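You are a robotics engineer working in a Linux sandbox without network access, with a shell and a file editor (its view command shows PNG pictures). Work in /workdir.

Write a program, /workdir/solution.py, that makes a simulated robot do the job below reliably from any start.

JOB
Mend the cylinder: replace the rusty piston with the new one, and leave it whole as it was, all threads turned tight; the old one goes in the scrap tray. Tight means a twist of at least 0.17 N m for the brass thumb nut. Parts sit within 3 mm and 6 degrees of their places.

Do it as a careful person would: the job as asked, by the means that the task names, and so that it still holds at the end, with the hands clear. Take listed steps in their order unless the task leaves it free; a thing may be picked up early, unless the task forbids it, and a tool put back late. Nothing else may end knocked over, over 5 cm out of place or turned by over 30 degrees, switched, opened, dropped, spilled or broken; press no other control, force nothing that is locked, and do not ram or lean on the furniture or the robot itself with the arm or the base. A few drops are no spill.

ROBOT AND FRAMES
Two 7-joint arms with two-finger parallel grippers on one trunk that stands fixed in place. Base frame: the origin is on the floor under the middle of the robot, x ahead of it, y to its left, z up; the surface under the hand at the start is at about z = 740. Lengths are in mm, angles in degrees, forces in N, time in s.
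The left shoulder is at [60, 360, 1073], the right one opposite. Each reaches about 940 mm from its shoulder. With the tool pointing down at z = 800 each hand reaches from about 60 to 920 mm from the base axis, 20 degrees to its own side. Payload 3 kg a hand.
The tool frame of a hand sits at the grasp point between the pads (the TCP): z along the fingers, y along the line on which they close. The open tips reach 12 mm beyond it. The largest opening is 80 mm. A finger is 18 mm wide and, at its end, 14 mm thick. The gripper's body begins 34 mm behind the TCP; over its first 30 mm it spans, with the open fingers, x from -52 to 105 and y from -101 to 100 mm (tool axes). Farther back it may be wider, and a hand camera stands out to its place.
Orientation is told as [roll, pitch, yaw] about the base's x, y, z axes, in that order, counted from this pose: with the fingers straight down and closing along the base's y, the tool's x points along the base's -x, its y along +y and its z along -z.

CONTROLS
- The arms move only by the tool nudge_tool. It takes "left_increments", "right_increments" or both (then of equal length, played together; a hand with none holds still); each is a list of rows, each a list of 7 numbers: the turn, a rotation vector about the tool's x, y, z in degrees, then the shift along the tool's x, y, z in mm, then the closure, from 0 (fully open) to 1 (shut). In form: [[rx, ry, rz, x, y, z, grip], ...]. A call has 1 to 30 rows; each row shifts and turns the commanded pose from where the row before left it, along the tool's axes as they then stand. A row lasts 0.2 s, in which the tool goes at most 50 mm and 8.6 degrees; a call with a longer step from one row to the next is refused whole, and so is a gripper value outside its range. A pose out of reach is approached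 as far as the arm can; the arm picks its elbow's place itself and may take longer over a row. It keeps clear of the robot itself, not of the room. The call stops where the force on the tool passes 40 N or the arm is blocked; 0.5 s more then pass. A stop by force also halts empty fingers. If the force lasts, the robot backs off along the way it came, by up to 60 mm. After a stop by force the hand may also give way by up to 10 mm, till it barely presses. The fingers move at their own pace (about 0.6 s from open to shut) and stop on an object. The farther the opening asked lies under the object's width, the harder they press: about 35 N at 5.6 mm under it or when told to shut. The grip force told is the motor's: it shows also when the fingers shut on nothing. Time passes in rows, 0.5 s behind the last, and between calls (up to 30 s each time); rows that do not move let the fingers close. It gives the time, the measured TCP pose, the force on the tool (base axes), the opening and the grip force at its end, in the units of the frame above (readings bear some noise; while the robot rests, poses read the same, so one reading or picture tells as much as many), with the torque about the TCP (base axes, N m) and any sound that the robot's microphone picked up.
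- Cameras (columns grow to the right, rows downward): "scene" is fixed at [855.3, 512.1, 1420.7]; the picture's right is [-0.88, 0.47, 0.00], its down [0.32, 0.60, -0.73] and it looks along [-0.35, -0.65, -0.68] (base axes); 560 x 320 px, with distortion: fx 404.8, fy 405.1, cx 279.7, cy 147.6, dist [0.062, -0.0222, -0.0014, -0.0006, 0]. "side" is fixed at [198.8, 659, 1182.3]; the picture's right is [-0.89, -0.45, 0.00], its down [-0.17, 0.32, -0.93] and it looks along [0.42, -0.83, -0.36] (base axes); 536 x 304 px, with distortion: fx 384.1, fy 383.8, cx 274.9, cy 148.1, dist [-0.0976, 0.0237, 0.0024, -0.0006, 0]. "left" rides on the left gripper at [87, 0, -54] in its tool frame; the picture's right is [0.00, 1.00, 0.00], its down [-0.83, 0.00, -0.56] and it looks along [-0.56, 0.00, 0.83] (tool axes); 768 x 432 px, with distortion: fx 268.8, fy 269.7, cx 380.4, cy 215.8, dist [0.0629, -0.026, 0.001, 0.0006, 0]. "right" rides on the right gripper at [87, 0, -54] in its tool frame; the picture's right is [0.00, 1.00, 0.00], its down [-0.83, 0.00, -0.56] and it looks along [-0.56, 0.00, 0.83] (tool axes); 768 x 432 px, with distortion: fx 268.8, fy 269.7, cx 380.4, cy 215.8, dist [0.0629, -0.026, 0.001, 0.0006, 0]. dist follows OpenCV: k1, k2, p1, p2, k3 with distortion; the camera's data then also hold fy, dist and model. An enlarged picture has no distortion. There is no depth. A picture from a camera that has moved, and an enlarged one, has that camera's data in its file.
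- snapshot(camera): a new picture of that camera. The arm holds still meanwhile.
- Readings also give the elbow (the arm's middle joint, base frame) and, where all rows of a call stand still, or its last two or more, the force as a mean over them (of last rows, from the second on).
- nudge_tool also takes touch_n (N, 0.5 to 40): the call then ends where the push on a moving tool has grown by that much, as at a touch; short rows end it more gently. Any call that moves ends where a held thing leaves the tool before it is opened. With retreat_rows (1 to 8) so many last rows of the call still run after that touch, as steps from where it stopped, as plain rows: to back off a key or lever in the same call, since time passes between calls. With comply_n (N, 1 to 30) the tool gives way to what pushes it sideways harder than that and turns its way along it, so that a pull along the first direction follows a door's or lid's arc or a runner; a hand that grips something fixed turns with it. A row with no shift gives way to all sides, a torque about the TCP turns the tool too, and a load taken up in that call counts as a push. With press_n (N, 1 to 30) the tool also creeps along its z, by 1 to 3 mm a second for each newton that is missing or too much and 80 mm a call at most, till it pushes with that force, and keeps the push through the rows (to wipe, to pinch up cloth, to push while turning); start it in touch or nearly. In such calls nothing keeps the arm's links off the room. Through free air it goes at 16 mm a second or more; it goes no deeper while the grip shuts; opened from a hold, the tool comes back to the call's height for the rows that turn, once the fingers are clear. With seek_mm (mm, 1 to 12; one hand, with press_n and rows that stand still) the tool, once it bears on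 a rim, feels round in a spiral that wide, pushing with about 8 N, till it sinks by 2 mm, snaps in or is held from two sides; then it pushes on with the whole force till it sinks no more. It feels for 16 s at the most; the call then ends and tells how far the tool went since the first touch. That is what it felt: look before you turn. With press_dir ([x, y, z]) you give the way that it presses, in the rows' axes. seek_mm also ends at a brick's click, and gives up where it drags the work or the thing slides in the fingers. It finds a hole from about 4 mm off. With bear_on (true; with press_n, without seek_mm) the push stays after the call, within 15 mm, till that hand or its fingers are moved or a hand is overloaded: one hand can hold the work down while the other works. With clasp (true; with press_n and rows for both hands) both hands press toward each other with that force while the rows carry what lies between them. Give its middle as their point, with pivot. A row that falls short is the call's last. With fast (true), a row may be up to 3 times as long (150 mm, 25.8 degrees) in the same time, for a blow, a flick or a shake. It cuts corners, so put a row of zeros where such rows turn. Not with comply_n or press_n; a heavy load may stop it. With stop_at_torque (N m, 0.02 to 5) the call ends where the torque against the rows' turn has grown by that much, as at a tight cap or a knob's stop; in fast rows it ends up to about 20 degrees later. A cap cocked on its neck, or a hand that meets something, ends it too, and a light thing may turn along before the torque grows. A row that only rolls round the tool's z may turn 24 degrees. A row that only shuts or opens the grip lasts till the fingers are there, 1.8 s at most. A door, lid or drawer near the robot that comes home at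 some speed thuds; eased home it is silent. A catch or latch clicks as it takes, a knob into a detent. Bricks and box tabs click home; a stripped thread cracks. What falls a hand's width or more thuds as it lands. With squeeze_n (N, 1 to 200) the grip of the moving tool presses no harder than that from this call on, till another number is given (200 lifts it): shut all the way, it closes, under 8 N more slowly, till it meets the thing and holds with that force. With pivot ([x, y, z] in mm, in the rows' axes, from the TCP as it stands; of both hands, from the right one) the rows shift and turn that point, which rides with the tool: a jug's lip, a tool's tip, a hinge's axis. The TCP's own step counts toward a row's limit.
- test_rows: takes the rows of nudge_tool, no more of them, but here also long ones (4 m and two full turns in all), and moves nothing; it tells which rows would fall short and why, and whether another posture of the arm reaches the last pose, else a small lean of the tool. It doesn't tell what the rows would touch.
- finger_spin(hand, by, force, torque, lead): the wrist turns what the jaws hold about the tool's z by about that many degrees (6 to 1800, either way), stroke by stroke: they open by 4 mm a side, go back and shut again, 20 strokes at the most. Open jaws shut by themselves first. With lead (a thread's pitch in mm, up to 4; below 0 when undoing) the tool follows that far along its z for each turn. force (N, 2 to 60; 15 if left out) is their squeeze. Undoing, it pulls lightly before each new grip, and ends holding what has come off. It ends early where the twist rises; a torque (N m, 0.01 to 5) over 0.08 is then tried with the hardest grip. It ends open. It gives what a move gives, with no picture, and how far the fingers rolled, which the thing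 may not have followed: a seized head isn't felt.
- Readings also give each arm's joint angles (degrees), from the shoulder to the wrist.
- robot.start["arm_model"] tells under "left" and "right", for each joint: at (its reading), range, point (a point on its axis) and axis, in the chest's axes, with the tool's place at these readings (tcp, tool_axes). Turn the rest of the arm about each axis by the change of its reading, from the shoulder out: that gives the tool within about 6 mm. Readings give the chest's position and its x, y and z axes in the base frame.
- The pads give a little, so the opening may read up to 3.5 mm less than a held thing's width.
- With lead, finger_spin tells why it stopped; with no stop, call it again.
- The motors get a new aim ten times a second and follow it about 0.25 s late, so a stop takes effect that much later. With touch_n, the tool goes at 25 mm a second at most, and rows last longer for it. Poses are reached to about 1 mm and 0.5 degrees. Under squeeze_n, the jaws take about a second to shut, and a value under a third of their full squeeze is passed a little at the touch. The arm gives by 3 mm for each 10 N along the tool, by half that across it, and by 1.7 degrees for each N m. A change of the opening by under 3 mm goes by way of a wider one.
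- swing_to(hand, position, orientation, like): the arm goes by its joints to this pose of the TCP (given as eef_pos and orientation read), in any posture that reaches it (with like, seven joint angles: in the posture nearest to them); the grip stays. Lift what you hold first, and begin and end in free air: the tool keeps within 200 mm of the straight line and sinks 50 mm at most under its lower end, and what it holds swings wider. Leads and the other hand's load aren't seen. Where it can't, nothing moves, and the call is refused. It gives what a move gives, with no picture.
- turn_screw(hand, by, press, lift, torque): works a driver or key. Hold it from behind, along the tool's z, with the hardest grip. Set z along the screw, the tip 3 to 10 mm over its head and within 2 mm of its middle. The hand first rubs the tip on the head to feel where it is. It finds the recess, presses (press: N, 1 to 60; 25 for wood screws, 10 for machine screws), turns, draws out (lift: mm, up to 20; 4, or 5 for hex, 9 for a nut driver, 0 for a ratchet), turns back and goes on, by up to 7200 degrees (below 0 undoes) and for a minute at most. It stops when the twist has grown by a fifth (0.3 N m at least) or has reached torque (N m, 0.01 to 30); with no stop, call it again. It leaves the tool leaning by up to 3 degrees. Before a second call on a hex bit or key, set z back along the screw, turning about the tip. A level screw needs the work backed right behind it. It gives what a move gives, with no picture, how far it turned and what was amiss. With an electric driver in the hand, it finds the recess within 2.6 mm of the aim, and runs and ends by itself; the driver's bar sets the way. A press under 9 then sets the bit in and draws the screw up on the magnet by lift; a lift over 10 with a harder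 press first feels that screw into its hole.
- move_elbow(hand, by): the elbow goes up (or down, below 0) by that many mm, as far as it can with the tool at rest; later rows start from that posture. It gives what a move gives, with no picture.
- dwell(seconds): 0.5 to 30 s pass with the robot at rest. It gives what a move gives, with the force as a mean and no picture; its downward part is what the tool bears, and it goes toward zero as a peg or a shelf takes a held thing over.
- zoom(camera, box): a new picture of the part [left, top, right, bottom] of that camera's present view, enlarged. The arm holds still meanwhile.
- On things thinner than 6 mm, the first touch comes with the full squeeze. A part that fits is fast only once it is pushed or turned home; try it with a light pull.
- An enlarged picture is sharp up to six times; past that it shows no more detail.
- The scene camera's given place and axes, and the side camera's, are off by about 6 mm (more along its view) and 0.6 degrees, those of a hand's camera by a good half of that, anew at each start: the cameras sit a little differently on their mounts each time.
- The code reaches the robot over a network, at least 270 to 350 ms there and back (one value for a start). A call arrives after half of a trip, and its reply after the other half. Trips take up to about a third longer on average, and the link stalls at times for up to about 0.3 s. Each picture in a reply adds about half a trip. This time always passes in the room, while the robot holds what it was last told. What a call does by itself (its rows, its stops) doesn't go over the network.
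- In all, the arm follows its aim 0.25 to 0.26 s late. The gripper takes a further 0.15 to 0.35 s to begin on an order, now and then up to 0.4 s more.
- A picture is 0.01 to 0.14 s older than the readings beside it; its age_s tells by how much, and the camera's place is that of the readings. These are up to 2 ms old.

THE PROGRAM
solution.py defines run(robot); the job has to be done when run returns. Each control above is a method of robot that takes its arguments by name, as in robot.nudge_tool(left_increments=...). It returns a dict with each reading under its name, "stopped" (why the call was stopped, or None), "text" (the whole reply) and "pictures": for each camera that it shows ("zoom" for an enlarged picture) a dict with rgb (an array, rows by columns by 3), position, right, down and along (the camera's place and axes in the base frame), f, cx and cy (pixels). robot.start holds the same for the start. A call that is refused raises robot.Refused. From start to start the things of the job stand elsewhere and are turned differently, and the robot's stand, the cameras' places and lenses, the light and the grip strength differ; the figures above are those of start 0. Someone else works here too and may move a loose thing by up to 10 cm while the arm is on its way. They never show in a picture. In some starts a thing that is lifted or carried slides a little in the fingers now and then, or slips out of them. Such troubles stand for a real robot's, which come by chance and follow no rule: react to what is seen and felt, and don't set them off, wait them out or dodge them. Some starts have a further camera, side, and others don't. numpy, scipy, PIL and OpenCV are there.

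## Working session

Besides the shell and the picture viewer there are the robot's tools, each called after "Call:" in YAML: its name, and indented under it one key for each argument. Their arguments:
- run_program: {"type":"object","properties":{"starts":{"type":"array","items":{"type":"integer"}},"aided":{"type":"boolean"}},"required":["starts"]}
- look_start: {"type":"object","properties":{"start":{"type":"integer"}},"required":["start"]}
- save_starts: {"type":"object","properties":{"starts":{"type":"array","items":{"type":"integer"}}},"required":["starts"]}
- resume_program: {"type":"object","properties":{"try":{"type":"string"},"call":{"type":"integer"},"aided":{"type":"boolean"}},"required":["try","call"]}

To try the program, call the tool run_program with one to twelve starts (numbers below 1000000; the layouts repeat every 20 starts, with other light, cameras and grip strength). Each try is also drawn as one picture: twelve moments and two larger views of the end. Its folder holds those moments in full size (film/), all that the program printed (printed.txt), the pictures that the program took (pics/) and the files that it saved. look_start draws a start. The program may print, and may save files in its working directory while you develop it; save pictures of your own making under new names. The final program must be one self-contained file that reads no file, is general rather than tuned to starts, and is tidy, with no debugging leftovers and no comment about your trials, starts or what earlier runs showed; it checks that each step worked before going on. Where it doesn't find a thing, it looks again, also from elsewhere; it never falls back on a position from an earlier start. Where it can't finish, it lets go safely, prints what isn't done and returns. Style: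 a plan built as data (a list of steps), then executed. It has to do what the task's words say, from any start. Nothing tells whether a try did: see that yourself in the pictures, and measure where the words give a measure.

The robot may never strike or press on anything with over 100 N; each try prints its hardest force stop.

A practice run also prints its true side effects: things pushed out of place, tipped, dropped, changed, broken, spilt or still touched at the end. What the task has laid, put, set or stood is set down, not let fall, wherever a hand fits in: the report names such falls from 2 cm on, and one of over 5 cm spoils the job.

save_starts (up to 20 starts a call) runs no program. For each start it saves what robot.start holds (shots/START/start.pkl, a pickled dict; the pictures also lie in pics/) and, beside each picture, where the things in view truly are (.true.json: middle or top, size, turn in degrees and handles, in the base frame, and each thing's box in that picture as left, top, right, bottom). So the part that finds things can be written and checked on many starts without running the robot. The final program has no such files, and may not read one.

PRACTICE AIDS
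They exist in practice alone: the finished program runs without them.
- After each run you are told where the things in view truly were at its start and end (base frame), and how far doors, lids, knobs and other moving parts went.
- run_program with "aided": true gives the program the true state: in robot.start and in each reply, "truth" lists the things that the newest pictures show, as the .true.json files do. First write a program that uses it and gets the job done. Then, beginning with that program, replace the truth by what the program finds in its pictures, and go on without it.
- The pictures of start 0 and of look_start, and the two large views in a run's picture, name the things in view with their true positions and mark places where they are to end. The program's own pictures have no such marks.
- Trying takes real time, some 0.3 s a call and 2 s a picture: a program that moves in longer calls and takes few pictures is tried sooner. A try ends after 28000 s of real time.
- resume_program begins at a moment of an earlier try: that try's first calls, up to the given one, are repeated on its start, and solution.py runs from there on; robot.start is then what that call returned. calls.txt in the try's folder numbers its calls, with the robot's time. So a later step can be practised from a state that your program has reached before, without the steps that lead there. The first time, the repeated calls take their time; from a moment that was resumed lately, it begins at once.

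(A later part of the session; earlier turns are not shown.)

```bash
cd /workdir && cat src/p4.py
```

```text
# ---------------------------------------------------------------- the bench

CELL = 4.0
GRID_X, GRID_Y = np.arange(200, 1050, CELL), np.arange(-750, 750, CELL)
GRID = np.stack(np.meshgrid(GRID_X, GRID_Y, [MAT_LEVEL], indexing="ij"), axis=-1)[:, :, 0]


def columns(points):
    """Points with more below them, down to the table: what a hand meets on its way down."""
    return np.concatenate([points[points[:, 2] - drop > TABLE_LEVEL] - (0, 0, drop) for drop in range(0, 140, 20)])


class Bench:
    """What is known of the things on the table."""

    def __init__(self):
        self.nuts = [Thing(name, NUT, frame((side * STUD_OFFSET, 0, NUT_SEAT)), STUD_TOP - NUT_SEAT, True)
                     for name, side in (("first nut", -1), ("second nut", 1))]
        self.cover = Thing("cover", COVER, frame((0, 0, COVER_SEAT)), ROD_TOP - COVER_SEAT, True)
        self.tray = Thing("scrap tray", TRAY)
        self.things = {thing.name: thing for thing in (
            *self.nuts, self.cover, self.tray,
            Thing("rusty piston", RUSTY_PISTON, frame((0, 0, PISTON_SEAT)), BARREL_TOP - PISTON_SEAT, True),
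            Thing("new piston", NEW_PISTON, frame((0, 0, PISTON_SEAT)), BARREL_TOP - PISTON_SEAT))}
        self.cylinder = None
        self.mat_seen = np.zeros(GRID.shape[:2], np.uint8)
        self.mat, self.mat_half = None, None    # its x points away from the robot
        self.leaflet, self.leaflet_seen = None, 100.0   # its foot runs along y; the best view showed so much of it

    def pose_of(self, thing):
        return raised(self.cylinder @ thing.seat, thing.proud) if thing.fitted else thing.pose

    def others(self, thing):
        """The other things whose places are known, with their poses."""
        return [(other, self.pose_of(other)) for other in self.things.values()
                if other is not thing and self.pose_of(other) is not None]

    def look_alikes(self, thing):
        """The outlines of the other things of the same colour, a little widened."""
        return [apply(pose, 1.12 * (other.kind.hull - other.kind.middle) + other.kind.middle)
                for other, pose in self.others(thing)
                if other.kind.colour == thing.kind.colour and (other.fitted or other.sure)]

    def patch_of(self, view, thing, pose, within):
        return view.patch_of(thing.kind, pose, within, self.look_alikes(thing))

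    def beyond_mat(self, points):
        return (abs(apply(inverse(self.mat), points)[..., :2]) - self.mat_half).max(-1)

    def in_tray(self, point, margin=0.0):
        return bool(np.all(abs(apply(inverse(self.tray.pose), point)[:2]) < TRAY_HALF - margin))

    # ---- taking in views

    def take_in(self, view):
        """Bring everything up to date from a wide view; gives the loose things that it shows."""
        self.note_mat(view)
        if self.mat is not None and self.cylinder is None:
            self.cylinder = self.under_brass(view)
        if self.cylinder is None:
            return []
        self.note_cylinder(view, 4.0)
        self.note_leaflet(view)
        return [thing for thing in self.things.values() if not thing.fitted and self.note_thing(view, thing)]

    def note_mat(self, view):
        bare = view.sample(view.mask("mat"), GRID, 0.0) > 0.5
        self.mat_seen |= cv2.morphologyEx(bare.astype(np.uint8), cv2.MORPH_OPEN, np.ones((7, 7), np.uint8))
        count, labels, stats, _ = cv2.connectedComponentsWithStats(self.mat_seen)
        pieces = [i for i in range(1, count) if stats[i, cv2.CC_STAT_AREA] * CELL ** 2 > 10000]
        if pieces:
            points = GRID[np.isin(labels, pieces)][:, :2]
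            middle, _, angle = cv2.minAreaRect(points.astype(np.float32))
            self.mat = upright((*middle, MAT_LEVEL), nearest_angle(angle, 0, 90))
            self.mat_half = abs((points - middle) @ self.mat[:2, :2]).max(0)

    def note_leaflet(self, view):
        """Look behind the mat for the straight line where bare table gives way to paper."""
        gaps, alongs = np.arange(0, 220, 3.0), np.arange(-400, 400, 8.0)
        points = np.stack(np.meshgrid(gaps, alongs, [0.0], indexing="ij"), axis=-1)[:, :, 0]
        masks = [view.mask(colour) for colour in ("wood", "metal")]
        for yaw in np.arange(-15, 16, 1.5):
            edge = self.mat @ upright((self.mat_half[0], 0, TABLE_LEVEL - MAT_LEVEL), yaw)
            wood, paper = (view.sample(mask, apply(edge, points), 0.0) for mask in masks)
            lengths = 8.0 * (wood[:-3] * paper[3:]).sum(1)
            if lengths.max() > self.leaflet_seen:
                self.leaflet, self.leaflet_seen = edge @ frame((gaps[lengths.argmax()], 0, 0)), lengths.max()

    def under_brass(self, view):
        """The rough pose of the whole cylinder, by its two nuts with the bush between them; None if they do not show."""
        height = MAT_LEVEL + NUT_SEAT + NUT.middle[2]
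        brass = [view.at_height(patch.middle, height) for patch in view.patches("brass", view.at_height((0, 0), height))]
        for one, bush, other in permutations(brass, 3):
            (x, y, _), middle = other - one, (one + other) / 2
            if abs(np.hypot(x, y) - 2 * STUD_OFFSET) < 9 and np.linalg.norm(bush - middle) < 18 and self.beyond_mat(middle) < 0:
                return upright((*middle[:2], MAT_LEVEL), np.degrees(np.arctan2(y, x)))
        return None

    def cylinder_guesses(self, view):
        yield self.cylinder
        yield self.under_brass(view)
        yield search_plate(view, BASE_PLATE, GRID_X, GRID_Y, yaw_of(self.cylinder) + np.arange(-48, 49, 4))

    def note_cylinder(self, view, tolerance):
        """Check the cylinder's place by its base plate and follow it if it has moved; gives whether it was seen."""
        def fit(guess):
            cover = guess @ self.cover.seat if self.cover.fitted else self.cover.pose
            return fit_plate(view, BASE_PLATE, guess, apply(cover, COVER.skin))

        fits = (fit(guess) for guess in self.cylinder_guesses(view) if guess is not None)
        pose = next((pose for pose in fits if pose is not None), None)
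        if pose is None:
            return False
        before = self.cylinder
        yaw = nearest_angle(yaw_of(pose), yaw_of(before), 180)
        moved = max(apart(upright(pose[:3, 3], yaw) @ nut.seat, before @ nut.seat) for nut in self.nuts)
        share = 0.0 if moved < tolerance else 0.5 if moved < 3 else 1.0
        self.cylinder = upright(before[:3, 3] + share * (pose - before)[:3, 3],
                                yaw_of(before) + share * (yaw - yaw_of(before)))
        return True

    def note_thing(self, view, thing):
        """Follow a loose thing to the nearest patch that could be it; gives whether there is one."""
        kind, before = thing.kind, thing.pose
        if kind is not TRAY and before is not None and self.patch_of(view, thing, before, 8.0):
            return True
        found = [(pose, patch) for pose, patch in view.sightings(kind, self.look_alikes(thing))
                 if self.beyond_mat(pose[:3, 3]) < 70]
        if kind is TRAY:
            poses = [pose for middle, patch in found for guess in (before, *middle @ TURNS[:12:3]) if guess is not None
                     and (pose := enclosing(kind, view, patch, guess)) is not None]
        elif before is None:
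            poses = sorted((pose for pose, _ in found), key=lambda pose: self.beyond_mat(pose[:3, 3]))
        else:
            poses = [upright(pose[:3, 3], heading_of(before)) for pose, _ in found if apart(pose, before) < 130]
            poses.sort(key=lambda pose: apart(pose, before))
        if poses:
            thing.pose, thing.sure = poses[0], kind is TRAY
        return bool(poses)

    def cover_on_its_back(self, view, near, within):
        """The cover's pose near a point, taking it that its bush is hidden underneath; None if no plate shows there."""
        span = np.arange(-within - 70, within + 70, 2.0)
        pose = search_plate(view, COVER_PLATE, near[0] + span, near[1] + span, but=[apply(self.cylinder, CYLINDER_SKIN)])
        if pose is not None and np.linalg.norm((pose[:3, 3] - near)[:2]) < within:
            return flipped(pose, COVER.holds[0].centre[2])
        return None

    def candidates(self, thing, views):
        """Points where the last view and an earlier one agree on a patch that could be the thing; likeliest first."""
        kind, points = thing.kind, []
        *earlier, last = [[(view, patch) for patch in view.patches(kind.colour, view.at_height((0, 0), MAT_LEVEL),
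                                                                   self.look_alikes(thing))] for view in views]
        for pair in product(sum(earlier, []), last):
            if apart(pair[0][0].pose, pair[1][0].pose) > 50:
                point = crossing(pair)
                matches = [view.match(patch, kind, frame(point - kind.middle)) for view, patch in pair]
                beyond = self.beyond_mat(point)
                if (all(distance < 3 + kind.middle[2] / 4 and 0.2 < share < 2.5 for distance, share in matches)
                        and beyond < 200 and TABLE_LEVEL - 10 < point[2] < MAT_LEVEL + (170 if beyond < 0 else 45)):
                    points.append(point)
        if thing.pose is None:
            return sorted(points, key=self.beyond_mat)
        plate = self.cover_on_its_back(views[-1], thing.pose[:3, 3], 250.0) if kind is COVER and earlier else None
        return (sorted(points, key=lambda point: np.linalg.norm((point - thing.pose[:3, 3])[:2]))
                + ([] if plate is None else [plate[:3, 3]]))

    def sight_gap(self, thing, point, eye):
        """How narrowly the line of sight to a thing at a point misses the others."""
        offsets = columns(self.obstacles(thing)) - point
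        return np.linalg.norm(np.cross(offsets[offsets[:, 2] > 0], unit(eye - point)), axis=1).min(initial=np.inf)

    def settle(self, thing, pose):
        """Record a measured pose, made exact where the thing rests level or sits on the cylinder."""
        if thing.kind is COVER and pose[:3, 0] @ thing.pose[:3, 0] < 0:
            pose = pose @ frame(turn=(0, 0, 180))
        offset = (inverse(self.cylinder @ thing.seat) @ pose)[:3, 3]
        thing.pose, thing.sure = pose, True
        if tilt_of(pose) < 10 and np.hypot(*offset[:2]) < 4 and offset[2] < thing.entry:
            thing.fitted, thing.proud = True, max(offset[2], 0.0)
        elif not 5 < tilt_of(pose) < 175:
            pose = upright(pose[:3, 3], heading_of(pose)) @ frame(turn=(180 * (tilt_of(pose) > 90), 0, 0))
            foot = apply(pose, thing.kind.skin)[:, 2].min()
            levels = (TABLE_LEVEL, MAT_LEVEL + TRAY_FLOOR * self.in_tray(pose[:3, 3]), MAT_LEVEL + BASE_TOP)
            thing.pose = raised(pose, next((level - foot for level in levels if abs(level + 0.7 - foot) < 2.2), 0.0))

    def stands_on_mat(self, thing):
        return not thing.fitted and thing.sure and tilt_of(thing.pose) < 0.1 and abs(thing.pose[2, 3] - MAT_LEVEL) < 0.1

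    # ---- room for the hand

    def before_leaflet(self, points):
        """How far points are, along the table, from where the leaflet may lean."""
        gap = self.mat_half[0] + LEAFLET_GAP - apply(inverse(self.mat), points)[..., 0]
        if self.leaflet is not None:
            gap = np.maximum(gap, -apply(inverse(self.leaflet), points)[..., 0])
        return gap + (points[..., 2] - TABLE_LEVEL) * np.tan(LEAFLET_SLOPE)

    def free_height(self, pose, depth):
        """The height from which a hand that hangs this deep under its TCP can go and turn anywhere near a place."""
        over_cylinder = MAT_LEVEL + ROD_TOP + 18 + depth
        gap = self.before_leaflet(np.array([*pose[:2, 3], over_cylinder + BODY_BEHIND])) - HAND_RADIUS - 10
        return over_cylinder + np.clip(-gap / np.tan(LEAFLET_SLOPE), 0, max(0, LEAFLET_TOP - over_cylinder - 15))

    def obstacles(self, but):
        """Points on the cylinder and on all things but one."""
        return np.concatenate([apply(self.cylinder, CYLINDER_SKIN),
                               *(apply(pose, other.kind.skin) for other, pose in self.others(but))])

    def clear_heights(self, tools, load):
        """For each tool pose, the lowest height at which hand and load pass over everything, even if the load slides."""
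        def cells(points):
            return tuple(np.clip(np.round((points[:, :2] - GRID[0, 0, :2]) / CELL), 0, np.subtract(GRID.shape[:2], 1)).astype(int).T)

        relief = np.clip(MAT_LEVEL - self.before_leaflet(GRID) / np.tan(LEAFLET_SLOPE), MAT_LEVEL + 12, LEAFLET_TOP)
        obstacles = self.obstacles(load.thing)
        np.maximum.at(relief, cells(obstacles), obstacles[:, 2])
        relief = cv2.dilate(relief, np.ones((7, 7))) + 10
        skin = apply(load.grip, load.thing.kind.skin)
        body = np.r_[hand_points(load.hold.width), skin, skin + (0, 0, load.thing.kind.play)]
        placed = (apply(tool, body) for tool in tools)
        return np.array([tool[2, 3] + (relief[cells(points)] - points[:, 2]).max() for tool, points in zip(tools, placed)])

    def leeway(self, tools, load):
        """For each tool pose, the gap between the open hand and the leaflet; 0 where it would meet the table."""
        corners = np.einsum("tij,bcj->tbci", tools[:, :3, :3], corners_of(hand_boxes(load.hold.opening)))
        corners += tools[:, None, None, :3, 3]
        levels = np.where(self.beyond_mat(corners).min(2) < 6, MAT_LEVEL, TABLE_LEVEL)
        return self.before_leaflet(corners).min((1, 2)) * ((corners[..., 2].min(2) - levels).min(1) > 2)

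    def parking(self, thing, arms):
        """Poses on bare mat for a thing: roomy, near the cylinder, on its own side of it and in reach of both arms."""
        radius = np.hypot(*thing.kind.skin[:, :2].T).max()
        spots = GRID[::5, ::5].reshape(-1, 3)
        room = np.minimum(CELL * cv2.distanceTransform(self.mat_seen, cv2.DIST_L2, 5)[::5, ::5].ravel(),
                          KDTree(self.obstacles(thing)[:, :2]).query(spots[:, :2])[0])
        spots, room = spots[room > radius + 8], room[room > radius + 8]
        far = np.max([np.linalg.norm((spots - arm.shoulder)[:, :2], axis=1) for arm in arms], axis=0)
        from_bore, from_seat = (np.linalg.norm((spots - pose[:3, 3])[:, :2], axis=1)
                                for pose in (self.cylinder, self.cylinder @ thing.seat))
        score = (abs(from_bore - 180) + 0.8 * (from_seat - from_bore)
                 + 3 * np.maximum(0, radius + 45 - room) + 0.7 * np.maximum(0, far - 740))
        return [upright(spot) for spot in spots[np.argsort(score)[:40]]]


# ---------------------------------------------------------------- choosing hand, grip and place

HOVER = 55.0        # over a thing, for a last look at it
MOST_LEAN = 58.0
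MEETING = (480.0, 0.0, 1050.0)     # the hands meet at this height, over bare mat near this point
STOPS = ("mat", "other hand", "mat, as it lies")   # for a load that cannot go straight to its place; the best first


def cheapest(options, work_out, enough):
    """The best (cost, result) from (cost, option) pairs, where work_out(option) gives a further cost and a result.

    The search ends once `enough` options have proved possible.
    """
    best = (np.inf, None)
    for cost, option in sorted(options, key=lambda pair: pair[0]):
        if cost >= best[0] or enough == 0:
            break
        more, result = work_out(option)
        enough -= bool(np.isfinite(more))
        if cost + more < best[0]:
            best = (cost + more, result)
    return best


def ways_to_hold(thing, holds, leans, exact=False):
    """(cost, load) pairs, with the earlier holds the cheaper."""
    def attitudes(hold):
        return product(range(0, 360, 30), [0]) if hold.on_boss else product([0] if thing.kind.is_round else [0, 180], leans)

    return [(0.5 * rank, Load(thing, hold, hold.grip(*attitude), exact))
            for rank, hold in enumerate(holds) for attitude in attitudes(hold)]


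class Planner:
    """Works out, for the bench as it is now, how a thing gets to a place."""

    def __init__(self, bench, arms, thing, tried):
        self.bench, self.arms, self.thing = bench, arms, thing
        self.tried = tried      # (arm, tool pose) pairs that did not work out
        self.obstacles = columns(bench.obstacles(thing))
        self.spots = bench.parking(thing, arms)
        self.takings = {}       # for each arm, the (cost, load) pairs with which it could take the thing over

    def goals(self, place):
        if place == "cylinder":
            return [self.bench.cylinder @ self.thing.seat]
        if place == "tray":
            floor = raised(self.bench.tray.pose, TRAY_FLOOR)
            return [floor] + [floor @ frame((-45 * side, 0, 19.5), (0, 90 * side, 0)) for side in (1, -1)]
        if place == "mat, as it lies":
            pose = frame(turn=turn_of(self.thing.pose))
            pose = frame(-apply(pose, self.thing.kind.skin).mean(0) * (1, 1, 0)) @ pose
            return [spot @ turn @ raised(pose, -apply(pose, self.thing.kind.skin)[:, 2].min()) for spot in self.spots[:4] for turn in TURNS[::2]]
        return self.spots

    def best_tool(self, arm, load, poses, any_turn, tips=(0,), wound=0.0, near=None):
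        """The cost of the best tool pose that has the load at one of these poses, and that tool pose.

        The load may be tipped about its y by any of the angles `tips`. Turning away from the pose `near` costs extra.
        """
        boxes, passes = hand_boxes(load.hold.opening), {}   # whether the hand passes the thing itself, by its slant

        def crowding(option):
            tool, leeway = option
            back, slant = inverse(tool), tuple(tool[2].round(2))
            if slant not in passes:
                skin = columns(apply(tool @ load.grip, self.thing.kind.skin))
                passes[slant] = load.hold.on_boss or gap_to(boxes, apply(back, skin)) > 2
            room = passes[slant] and min(leeway, gap_to(boxes, apply(back, self.obstacles)))
            if room < 1:
                return np.inf, None
            again = sum(other is arm and apart(tool, pose) < 15 and turned(tool, pose) < 25 for other, pose in self.tried)
            return max(0, 25 - room) / 12 + 1.5 * again, tool

        turns = TURNS if any_turn else TURNS[:1]
        tipped = np.array([frame(turn=(0, tip, 0)) @ inverse(load.grip) for tip in tips])
        tools = np.reshape(poses, (-1, 1, 1, 4, 4)) @ turns[:, None] @ tipped
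        costs = 0.05 * np.arange(len(poses))[:, None, None] + np.abs(tips) / 4 + lean_of(tools) / 10 + arm.strain(tools, wound)
        if near is not None:
            costs += abs(nearest_angle(tool_yaw(tools) - tool_yaw(near), 0)) / 80
        possible = np.isfinite(costs) & (lean_of(tools) < MOST_LEAN) & (arm.overreach(raised(tools, 2 * HOVER)) < 0)
        options = zip(tools[possible], self.bench.leeway(tools[possible], load))
        return cheapest([(cost, option) for cost, option in zip(costs[possible], options) if option[1] > 1], crowding, 30)

    def delivery(self, arm, load, place, near=None):
        """The cost of bringing a load to a place, and the tool's pose there."""
        kind = self.thing.kind
        if place == "other hand":
            return self.meeting(arm, load)
        if place == "cylinder":
            wound = ROLL_STROKE / 2 * (kind is NUT)
            return self.best_tool(arm, load, self.goals(place) * load.exact, kind.is_round, wound=wound, near=None if wound else near)
        tips = (0, -12, 12) if place == "mat" and not load.exact else (0,)
        return self.best_tool(arm, load, self.goals(place), place != "mat, as it lies", tips, near=near)

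    def meeting(self, giver, load):
        """The cost of passing a load on so that it can be stood on the mat; both tool poses and the new load."""
        kind, options = self.thing.kind, []
        taker = next(arm for arm in self.arms if arm is not giver)
        skin = hand_points(load.hold.opening, load.hold.width, 14.0)
        spot = raised(min(self.spots, key=lambda spot: apart(spot, frame(MEETING))), MEETING[2] - MAT_LEVEL)
        if taker not in self.takings:
            self.takings[taker] = [(cost + self.delivery(taker, taken, "mat")[0], taken)
                                   for cost, taken in ways_to_hold(self.thing, kind.holds, kind.leans)]
        for (cost, taken), turn in product(self.takings[taker], TURNS if kind.is_round else TURNS[:1]):
            across = load.grip @ turn @ inverse(taken.grip)     # the taker's tool in the giver's frame
            if cost < np.inf and tilt_of(across) > 60 and not (load.hold.on_boss or taken.hold.on_boss):
                tools = spot @ frame(turn=(giver.side * tilt_of(across) / 2, 0, 0)) @ TURNS @ FINGERS_DOWN
                skews = np.linalg.norm(tools[:, :3, :3] @ across[:3, 2] - tools[:, :3, 2] * (1, -1, 1), axis=1)
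                tools, skews = tools[skews < 0.25], skews[skews < 0.25]
                costs = cost + tilt_of(across) / 30 + 3 * skews + giver.strain(tools) + taker.strain(tools @ across)
                options += [(total, (tool, tool @ across, taken)) for total, tool in zip(costs, tools)]

        def crowding(option):
            tool, other, taken = option
            points = apply(inverse(other) @ tool, skin)
            room = min(gap_to(hand_boxes(taken.hold.opening, taken.hold.width), points + (0, 0, back))
                       for back in (0, 20, 40))
            return max(0, 20 - room) / 6 if room > 2 else np.inf, option
        return cheapest(options, crowding, 30)

    def pick(self, place, at_work):
        """The arm, load and tool pose with which the thing is best started on its way to a place, or None."""
        thing, kind, pose = self.thing, self.thing.kind, self.bench.pose_of(self.thing)
        plain = ways_to_hold(thing, kind.holds[:1], kind.leans, exact=True) if tilt_of(pose) < 0.1 else []
        if thing.fitted and kind is NUT:
            pose = raised(pose, THREAD_LENGTH - thing.proud)
        loose = [] if thing.fitted else ways_to_hold(thing, kind.holds, range(-180, 180, 5))
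        wound = 100.0 * (kind is NUT and place == "cylinder")
        for ways in (plain, loose):
            options = []
            for arm, (cost, load) in product(self.arms, ways):
                taking, tool = self.best_tool(arm, load, [pose], kind.is_round, wound=wound * load.exact)
                options.append((cost + taking + (arm is not at_work), (arm, load, tool)))
            for to in (place, *STOPS) if ways is loose else (place, "mat"):
                _, choice = cheapest(options, lambda option: (self.delivery(*option[:2], to)[0], option), 10)
                if choice:
                    return choice
        return None
```

```bash
cd /workdir && sed -n 1,300p src/p5.py
```

```text
# ---------------------------------------------------------------- the work

LOOKOUTS = ((420, 0, 1100), (420, 260, 1080), (420, -260, 1080), (560, 120, 1030), (560, -140, 1030), (300, 0, 1100))
CALIBRATION_VIEWS = ((0, 1000, 0), (0, 940, 110), (-65, 915, 0), (65, 915, 0), (0, 940, -110))  # turn, height, aside
TURNING_SQUEEZE, FULL_SQUEEZE = 25.0, 200.0
SNUG_TWIST, TIGHT_TWIST = 0.15, 0.27
OVER_BUSH = MAT_LEVEL + 115.5   # the lowest TCP at which fingers that turn a nut pass over the cover's bush
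SHORT_OF_SEAT = 50.0            # by this angle a nut is left until its fellow is down too
MOST_STROKES = 16


class Job:
    """The skills. Each starts from whatever state things are in, so it can be tried again."""

    def __init__(self, robot):
        self.arms = [Arm(robot, name) for name in ("left", "right")]
        self.arm = None     # the one at work; the other rests out of its way
        self.bench = Bench()
        self.tried = []     # the arms and tool poses that the present step has tried

    @property
    def load(self):
        return self.arm.load if self.arm else None

    def planner(self, thing):
        return Planner(self.bench, self.arms, thing, self.tried)

    # ---- getting about

    def use(self, arm):
        for other in self.arms:
            if other is not arm:
                other.go_to_rest()
        self.arm = arm

    def use_nearest(self, point):
        """Keep the arm at work if it has a load or reaches a point with ease, else take the nearer one."""
        tool = tool_pose(point, 0)
        if not self.load and (self.arm is None or self.arm.overreach(tool) > -30):
            self.use(min(self.arms, key=lambda arm: arm.overreach(tool)))

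    def free_height(self, tool):
        points = corners_of(hand_boxes(self.arm.opening)).reshape(-1, 3)
        if self.load:
            points = np.r_[points, apply(self.load.grip, self.load.thing.kind.skin)]
        return self.bench.free_height(tool, -(points @ tool[2, :3]).min())

    def travel(self, target):
        """Go up, across over everything, and down to a pose."""
        if not self.load and abs(self.arm.swivel) > MOST_SWIVEL:
            self.arm.unknot()
        ends = (self.arm.pose, target)
        height = max(map(self.free_height, ends))
        self.arm.move(*[raised(pose, height - pose[2, 3]) for pose in ends if pose[2, 3] < height - 2], target)

    def skim(self, target):
        """Carry the load to a pose or over it, no higher than it must be to pass the things on its way."""
        arm = self.arm
        path = arm.path([raised(target, arm.pose[2, 3] - target[2, 3])], 20.0)
        least = self.bench.clear_heights(path, self.load)
        least[[0, -1]] = np.maximum(least[[0, -1]], (arm.pose[2, 3], target[2, 3]))
        hill = np.minimum(np.maximum.accumulate(least), np.maximum.accumulate(least[::-1])[::-1])
        rows_off = abs(np.subtract.outer(range(len(path)), range(len(path))))
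        ramps = (hill - 22.0 * np.maximum(rows_off - 1, 0)).max(1)
        arm.glide([raised(pose, height - pose[2, 3])
                   for pose, height in zip([path[0], *path, path[-1]], [ramps[0], *ramps, least[-1]])], 31.0)

    def viewpoint(self, point, turn, height, aside=0.0):
        """The tool pose from which the camera looks at a point, or as near to that as the arm reaches."""
        arm = self.arm
        tool = tool_pose((0, 0, height), arm.bearing(point) + turn)
        for _ in range(2):
            camera = tool @ arm.mount
            aim = camera[:3, 3] + camera[:3, 2] * (point[2] - camera[2, 3]) / camera[2, 2]
            tool[:2, 3] += (point - aim + aside * tool[:3, 1])[:2]
            tool[2, 3] = max(height, self.free_height(tool))
        return arm.within_reach(tool)

    # ---- looking

    def wide_views(self, near=None):
        """Views from one place after another, first round a pose if one is given."""
        for turn in (-40, 40, 0, -90, 90, 150) if near is not None else ():
            point = np.array([*near[:2, 3], MAT_LEVEL])
            self.use_nearest(point)
            self.travel(self.viewpoint(point, turn * self.arm.side, OVER_THINGS))
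            yield self.arm.look()
        for position in LOOKOUTS:
            self.use_nearest(position)
            self.arm.rise(OVER_THINGS)
            self.arm.move(tool_pose(position, 0))
            yield self.arm.look()

    def survey(self):
        """Look round until the cylinder and the tray have been seen."""
        if not any(self.bench.tray in self.bench.take_in(view) for view in self.wide_views()):
            raise Setback("the cylinder and the tray are not both in sight")

    def overview(self):
        """Look over the whole mat; gives the loose things in sight."""
        self.travel(self.viewpoint(self.bench.cylinder[:3, 3], 0, OVER_THINGS))
        return self.bench.take_in(self.arm.look())

    def find(self, thing):
        """Search for a loose thing and measure how it stands or lies."""
        views, ruled_out = [], []
        for view in self.wide_views(thing.pose):
            views.append(view)
            self.bench.note_leaflet(view)
            for point in self.bench.candidates(thing, views):
                if all(np.linalg.norm(point - other) > 20 for other in ruled_out):
                    pose = self.examine(thing, point)
                    if pose is not None:
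                        return self.bench.settle(thing, pose)
                    ruled_out.append(point)
        raise Setback(f"the {thing.name} is nowhere to be seen")

    def examine(self, thing, point):
        """The thing's pose from the three clearest close views of a point; None if it is not there."""
        bench, kind, views = self.bench, thing.kind, []
        radius = np.linalg.norm(kind.skin - kind.middle, axis=1).max()
        self.use_nearest(point)
        tools = [self.viewpoint(point, turn * self.arm.side, point[2] + 120) for turn in (-50, 0, 50, 90, -90, 130, 170)]
        tools.sort(key=lambda tool: -min(16.0, bench.sight_gap(thing, point, (tool @ self.arm.mount)[:3, 3])))
        for tool in tools[:3]:
            self.travel(tool)
            views.append(self.arm.look(point + lathe((0.8 * radius, 0)), 22.0))
        seen = [(view, bench.patch_of(view, thing, frame(point - kind.middle), 20.0)) for view in views]
        seen = [(view, patch) for view, patch in seen if patch]
        if kind is COVER and not seen:
            plates = [pose for pose in (bench.cover_on_its_back(view, point, 12.0) for view in views) if pose is not None]
            return fit_cover(views, plates[1], (4, 4, 4, 14, 7, 3)) if len(plates) >= 2 else None
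        return measure(kind, seen) if len(seen) >= 2 else None

    def locate(self, thing):
        """From just over a thing's place, make sure that it is there and measure it once more."""
        bench, kind, pose = self.bench, thing.kind, None
        if thing.fitted:
            return self.locate_cylinder()
        view = self.arm.look(apply(thing.pose, kind.skin if kind is COVER else kind.hull), 18.0)
        if kind is COVER and tilt_of(thing.pose) > 90:
            pose = thing.pose if cover_shows([view], thing.pose, 2.5) else None
        elif patch := bench.patch_of(view, thing, thing.pose, 12.0):
            pose, miss = fit_outline(kind, [(view, patch)], thing.pose, (20, 20, 0, 0, 0, 0), axes=np.eye(4))
            pose = pose if miss < (0.7 if tilt_of(pose) < 0.1 else 1.5) else None
        if pose is None:
            thing.sure = False
            raise Setback(f"the {thing.name} is not as it was last seen")
        plate = fit_plate(view, COVER_PLATE, pose) if kind is COVER and bench.stands_on_mat(thing) else None
        thing.pose = pose if plate is None else upright(pose[:3, 3], yaw_of(plate))

    def locate_cylinder(self):
        """Make sure of the cylinder's place by its base plate, or else by the bush of the cover on it."""
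        bench, before, cover = self.bench, self.bench.cylinder, self.bench.cover
        view = self.arm.look(apply(before, slab(*BASE_PLATE[:2], (BASE_PLATE[2], ROD_TOP - 30))), 12.0)
        seen = bench.note_cylinder(view, 1.0) or cover.fitted and bench.patch_of(view, cover, bench.pose_of(cover), 2.5)
        if not seen or apart(before, bench.cylinder) > 10:
            raise Setback("the cylinder is not where it was last seen")

    def see_grip(self):
        """The load's pose in the tool's frame, as the camera makes it out."""
        arm, load, kind = self.arm, self.load, self.load.thing.kind
        view = arm.look(apply(arm.pose @ load.seen, kind.hull), 18.0)
        tool = view.given @ inverse(arm.mount)
        patch = self.bench.patch_of(view, load.thing, tool @ load.seen, 30.0)
        for spread in ((0.5, 0.5, 2, 0, 1.5, 0), (3, 0.5, 10, 0, 20, 0)) if patch else ():
            pose, miss = fit_outline(kind, [(view, patch)], tool @ load.seen, spread, axes=tool)
            if miss < 0.5:
                return inverse(tool) @ pose
        load.exact = False
        raise Setback(f"the {load.thing.name} does not sit in the fingers as it should")

    def check_grip(self):
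        """Allow for it if the load has slid in the fingers."""
        load = self.load
        if not load.exact or load.thing.kind is RUSTY_PISTON:
            return
        seen = self.see_grip()
        slide = inverse(load.seen) @ seen
        before, now = (apply(inverse(self.arm.mount) @ grip, load.thing.kind.middle) for grip in (load.seen, seen))
        if np.linalg.norm(np.cross(before, now)) / np.linalg.norm(now) < 0.7 and turned(load.seen, seen) < 3:
            return
        load.exact = apart(load.seen, seen) < 8 and turned(load.seen, seen) < 8
        load.grip, load.seen = load.grip @ slide, seen
        if not load.exact:
            raise Setback(f"the {load.thing.name} slid in the fingers")

    # ---- handling

    def take(self, thing, place):
        """Get a thing into a hand that can bring it to a place, by way of the mat if need be."""
        if self.load and self.load.thing is not thing:
            self.set_down("mat")
        for _ in range(4):
            in_sight = self.overview()
            if not self.load:
                if not thing.fitted and not (thing.sure and thing in in_sight):
                    self.find(thing)
                self.pick_up(thing, place)
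            planner = self.planner(thing)
            stop = next((to for to in (place, *STOPS) if planner.delivery(self.arm, self.load, to)[1] is not None), "mat")
            if stop == "other hand":
                self.hand_over()
                stop = "mat"
            if stop == place:
                return
            self.set_down(stop)
        raise Setback(f"no hand can bring the {thing.name} to the {place}")

    def reach_for(self, thing, hold, tool):
        """Bring the open jaws round a thing."""
        arm, before = self.arm, self.bench.pose_of(thing)
        self.tried.append((arm, tool))
        if abs(arm.opening - hold.opening) > 1.5:
            arm.set_jaws(hold.opening)
        self.travel(raised(tool, HOVER))
        self.locate(thing)
        arm.approach(self.bench.pose_of(thing) @ inverse(before) @ tool)

    def pick_up(self, thing, place):
        choice = self.planner(thing).pick(place, self.arm)
        if choice is None:
            self.make_room(thing)
            thing.sure = False
            raise Setback(f"no hand can get at the {thing.name}")
        arm, load, tool = choice
        self.use(arm)
        self.reach_for(thing, load.hold, tool)
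        if thing.fitted and thing.kind is NUT:
            self.unscrew(thing)
        else:
            arm.set_jaws(0, squeeze_n=FULL_SQUEEZE)
            self.check_width(thing, load.hold)
            load.grip[[0, 2], 3] = (inverse(arm.pose) @ self.bench.pose_of(thing))[[0, 2], 3]
        was_fitted = thing.fitted
        arm.load, load.seen = load, load.grip
        thing.pose, thing.fitted, thing.sure = arm.pose @ load.grip, False, True
        clear = raised(arm.pose, thing.entry + 6 - thing.proud) if was_fitted else raised(withdrawn(arm.pose, 7), 2)
        if arm.creep(clear, 9.0, 3.0):
            arm.play([arm.row()])
            self.let_go()
            thing.fitted, thing.sure = was_fitted, False
            raise Setback(f"the {thing.name} does not come away")
        thing.proud = 0.0
        if load.exact and thing.kind is not RUSTY_PISTON:
            load.seen = self.see_grip()

    def make_room(self, thing):
        """Move the nearest part that stands beside a thing to a roomier place."""
        bench, pose = self.bench, self.bench.pose_of(thing)
        for other, _ in sorted(bench.others(thing), key=lambda pair: apart(pair[1], pose)):
            if (other is not bench.tray and bench.stands_on_mat(other) and apart(other.pose, pose) < 110
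                    and self.planner(other).pick("mat", self.arm)):
                self.pick_up(other, "mat")
                return self.set_down("mat")

    def check_width(self, thing, hold):
        if abs(self.arm.opening - hold.width) > 2.5:
            thing.sure = False
            raise Setback(f"the fingers missed the {thing.name}")

    def let_go(self):
        load, self.arm.load = self.load, None
        self.arm.set_jaws(load.hold.opening)

    def hand_over(self):
        """Pass the load to the other hand, in a grip with which it can be stood on the mat."""
        giver, load = self.arm, self.load
        _, meeting = self.planner(load.thing).meeting(giver, load)
        if meeting is None:
            raise Setback(f"the hands cannot pass on the {load.thing.name}")
        tool, other, taken = meeting
        taker = next(arm for arm in self.arms if arm is not giver)
        outposts = {arm: frame((0, -60 * arm.side, 0)) @ withdrawn(pose, 170) for arm, pose in ((giver, tool), (taker, other))}
        standing = {arm: tool_pose(pose[:3, 3], tool_yaw(pose)) for arm, pose in outposts.items()}
        self.travel(standing[giver])
        try:
            taker.set_jaws(taken.hold.opening)
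            taker.move(standing[taker], outposts[taker])
            giver.move(outposts[giver], tool)
            other = giver.pose @ inverse(tool) @ other
            taker.move(withdrawn(other, 45))
            taker.approach(other)
            taker.set_jaws(0, squeeze_n=FULL_SQUEEZE)
            if abs(taker.opening - taken.hold.width) > 2.5:
                raise Setback(f"the {taker.name} hand missed the {load.thing.name}")
            self.let_go()
            self.arm, taker.load = taker, taken
        finally:
            for arm in sorted(self.arms, key=lambda arm: arm.load is not None):
                if not arm.load:
                    arm.set_jaws(max(load.hold.opening, taken.hold.opening))
                arm.move(withdrawn(arm.pose, 45), outposts[arm], standing[arm])
            self.use(self.arm)

    def carry(self, place, height):
        """Bring the load's foot at least to this height over a place; gives the pose that it is to have there."""
        load = self.load
        _, tool = self.planner(load.thing).delivery(self.arm, load, place, self.arm.pose)
        if tool is None:
```

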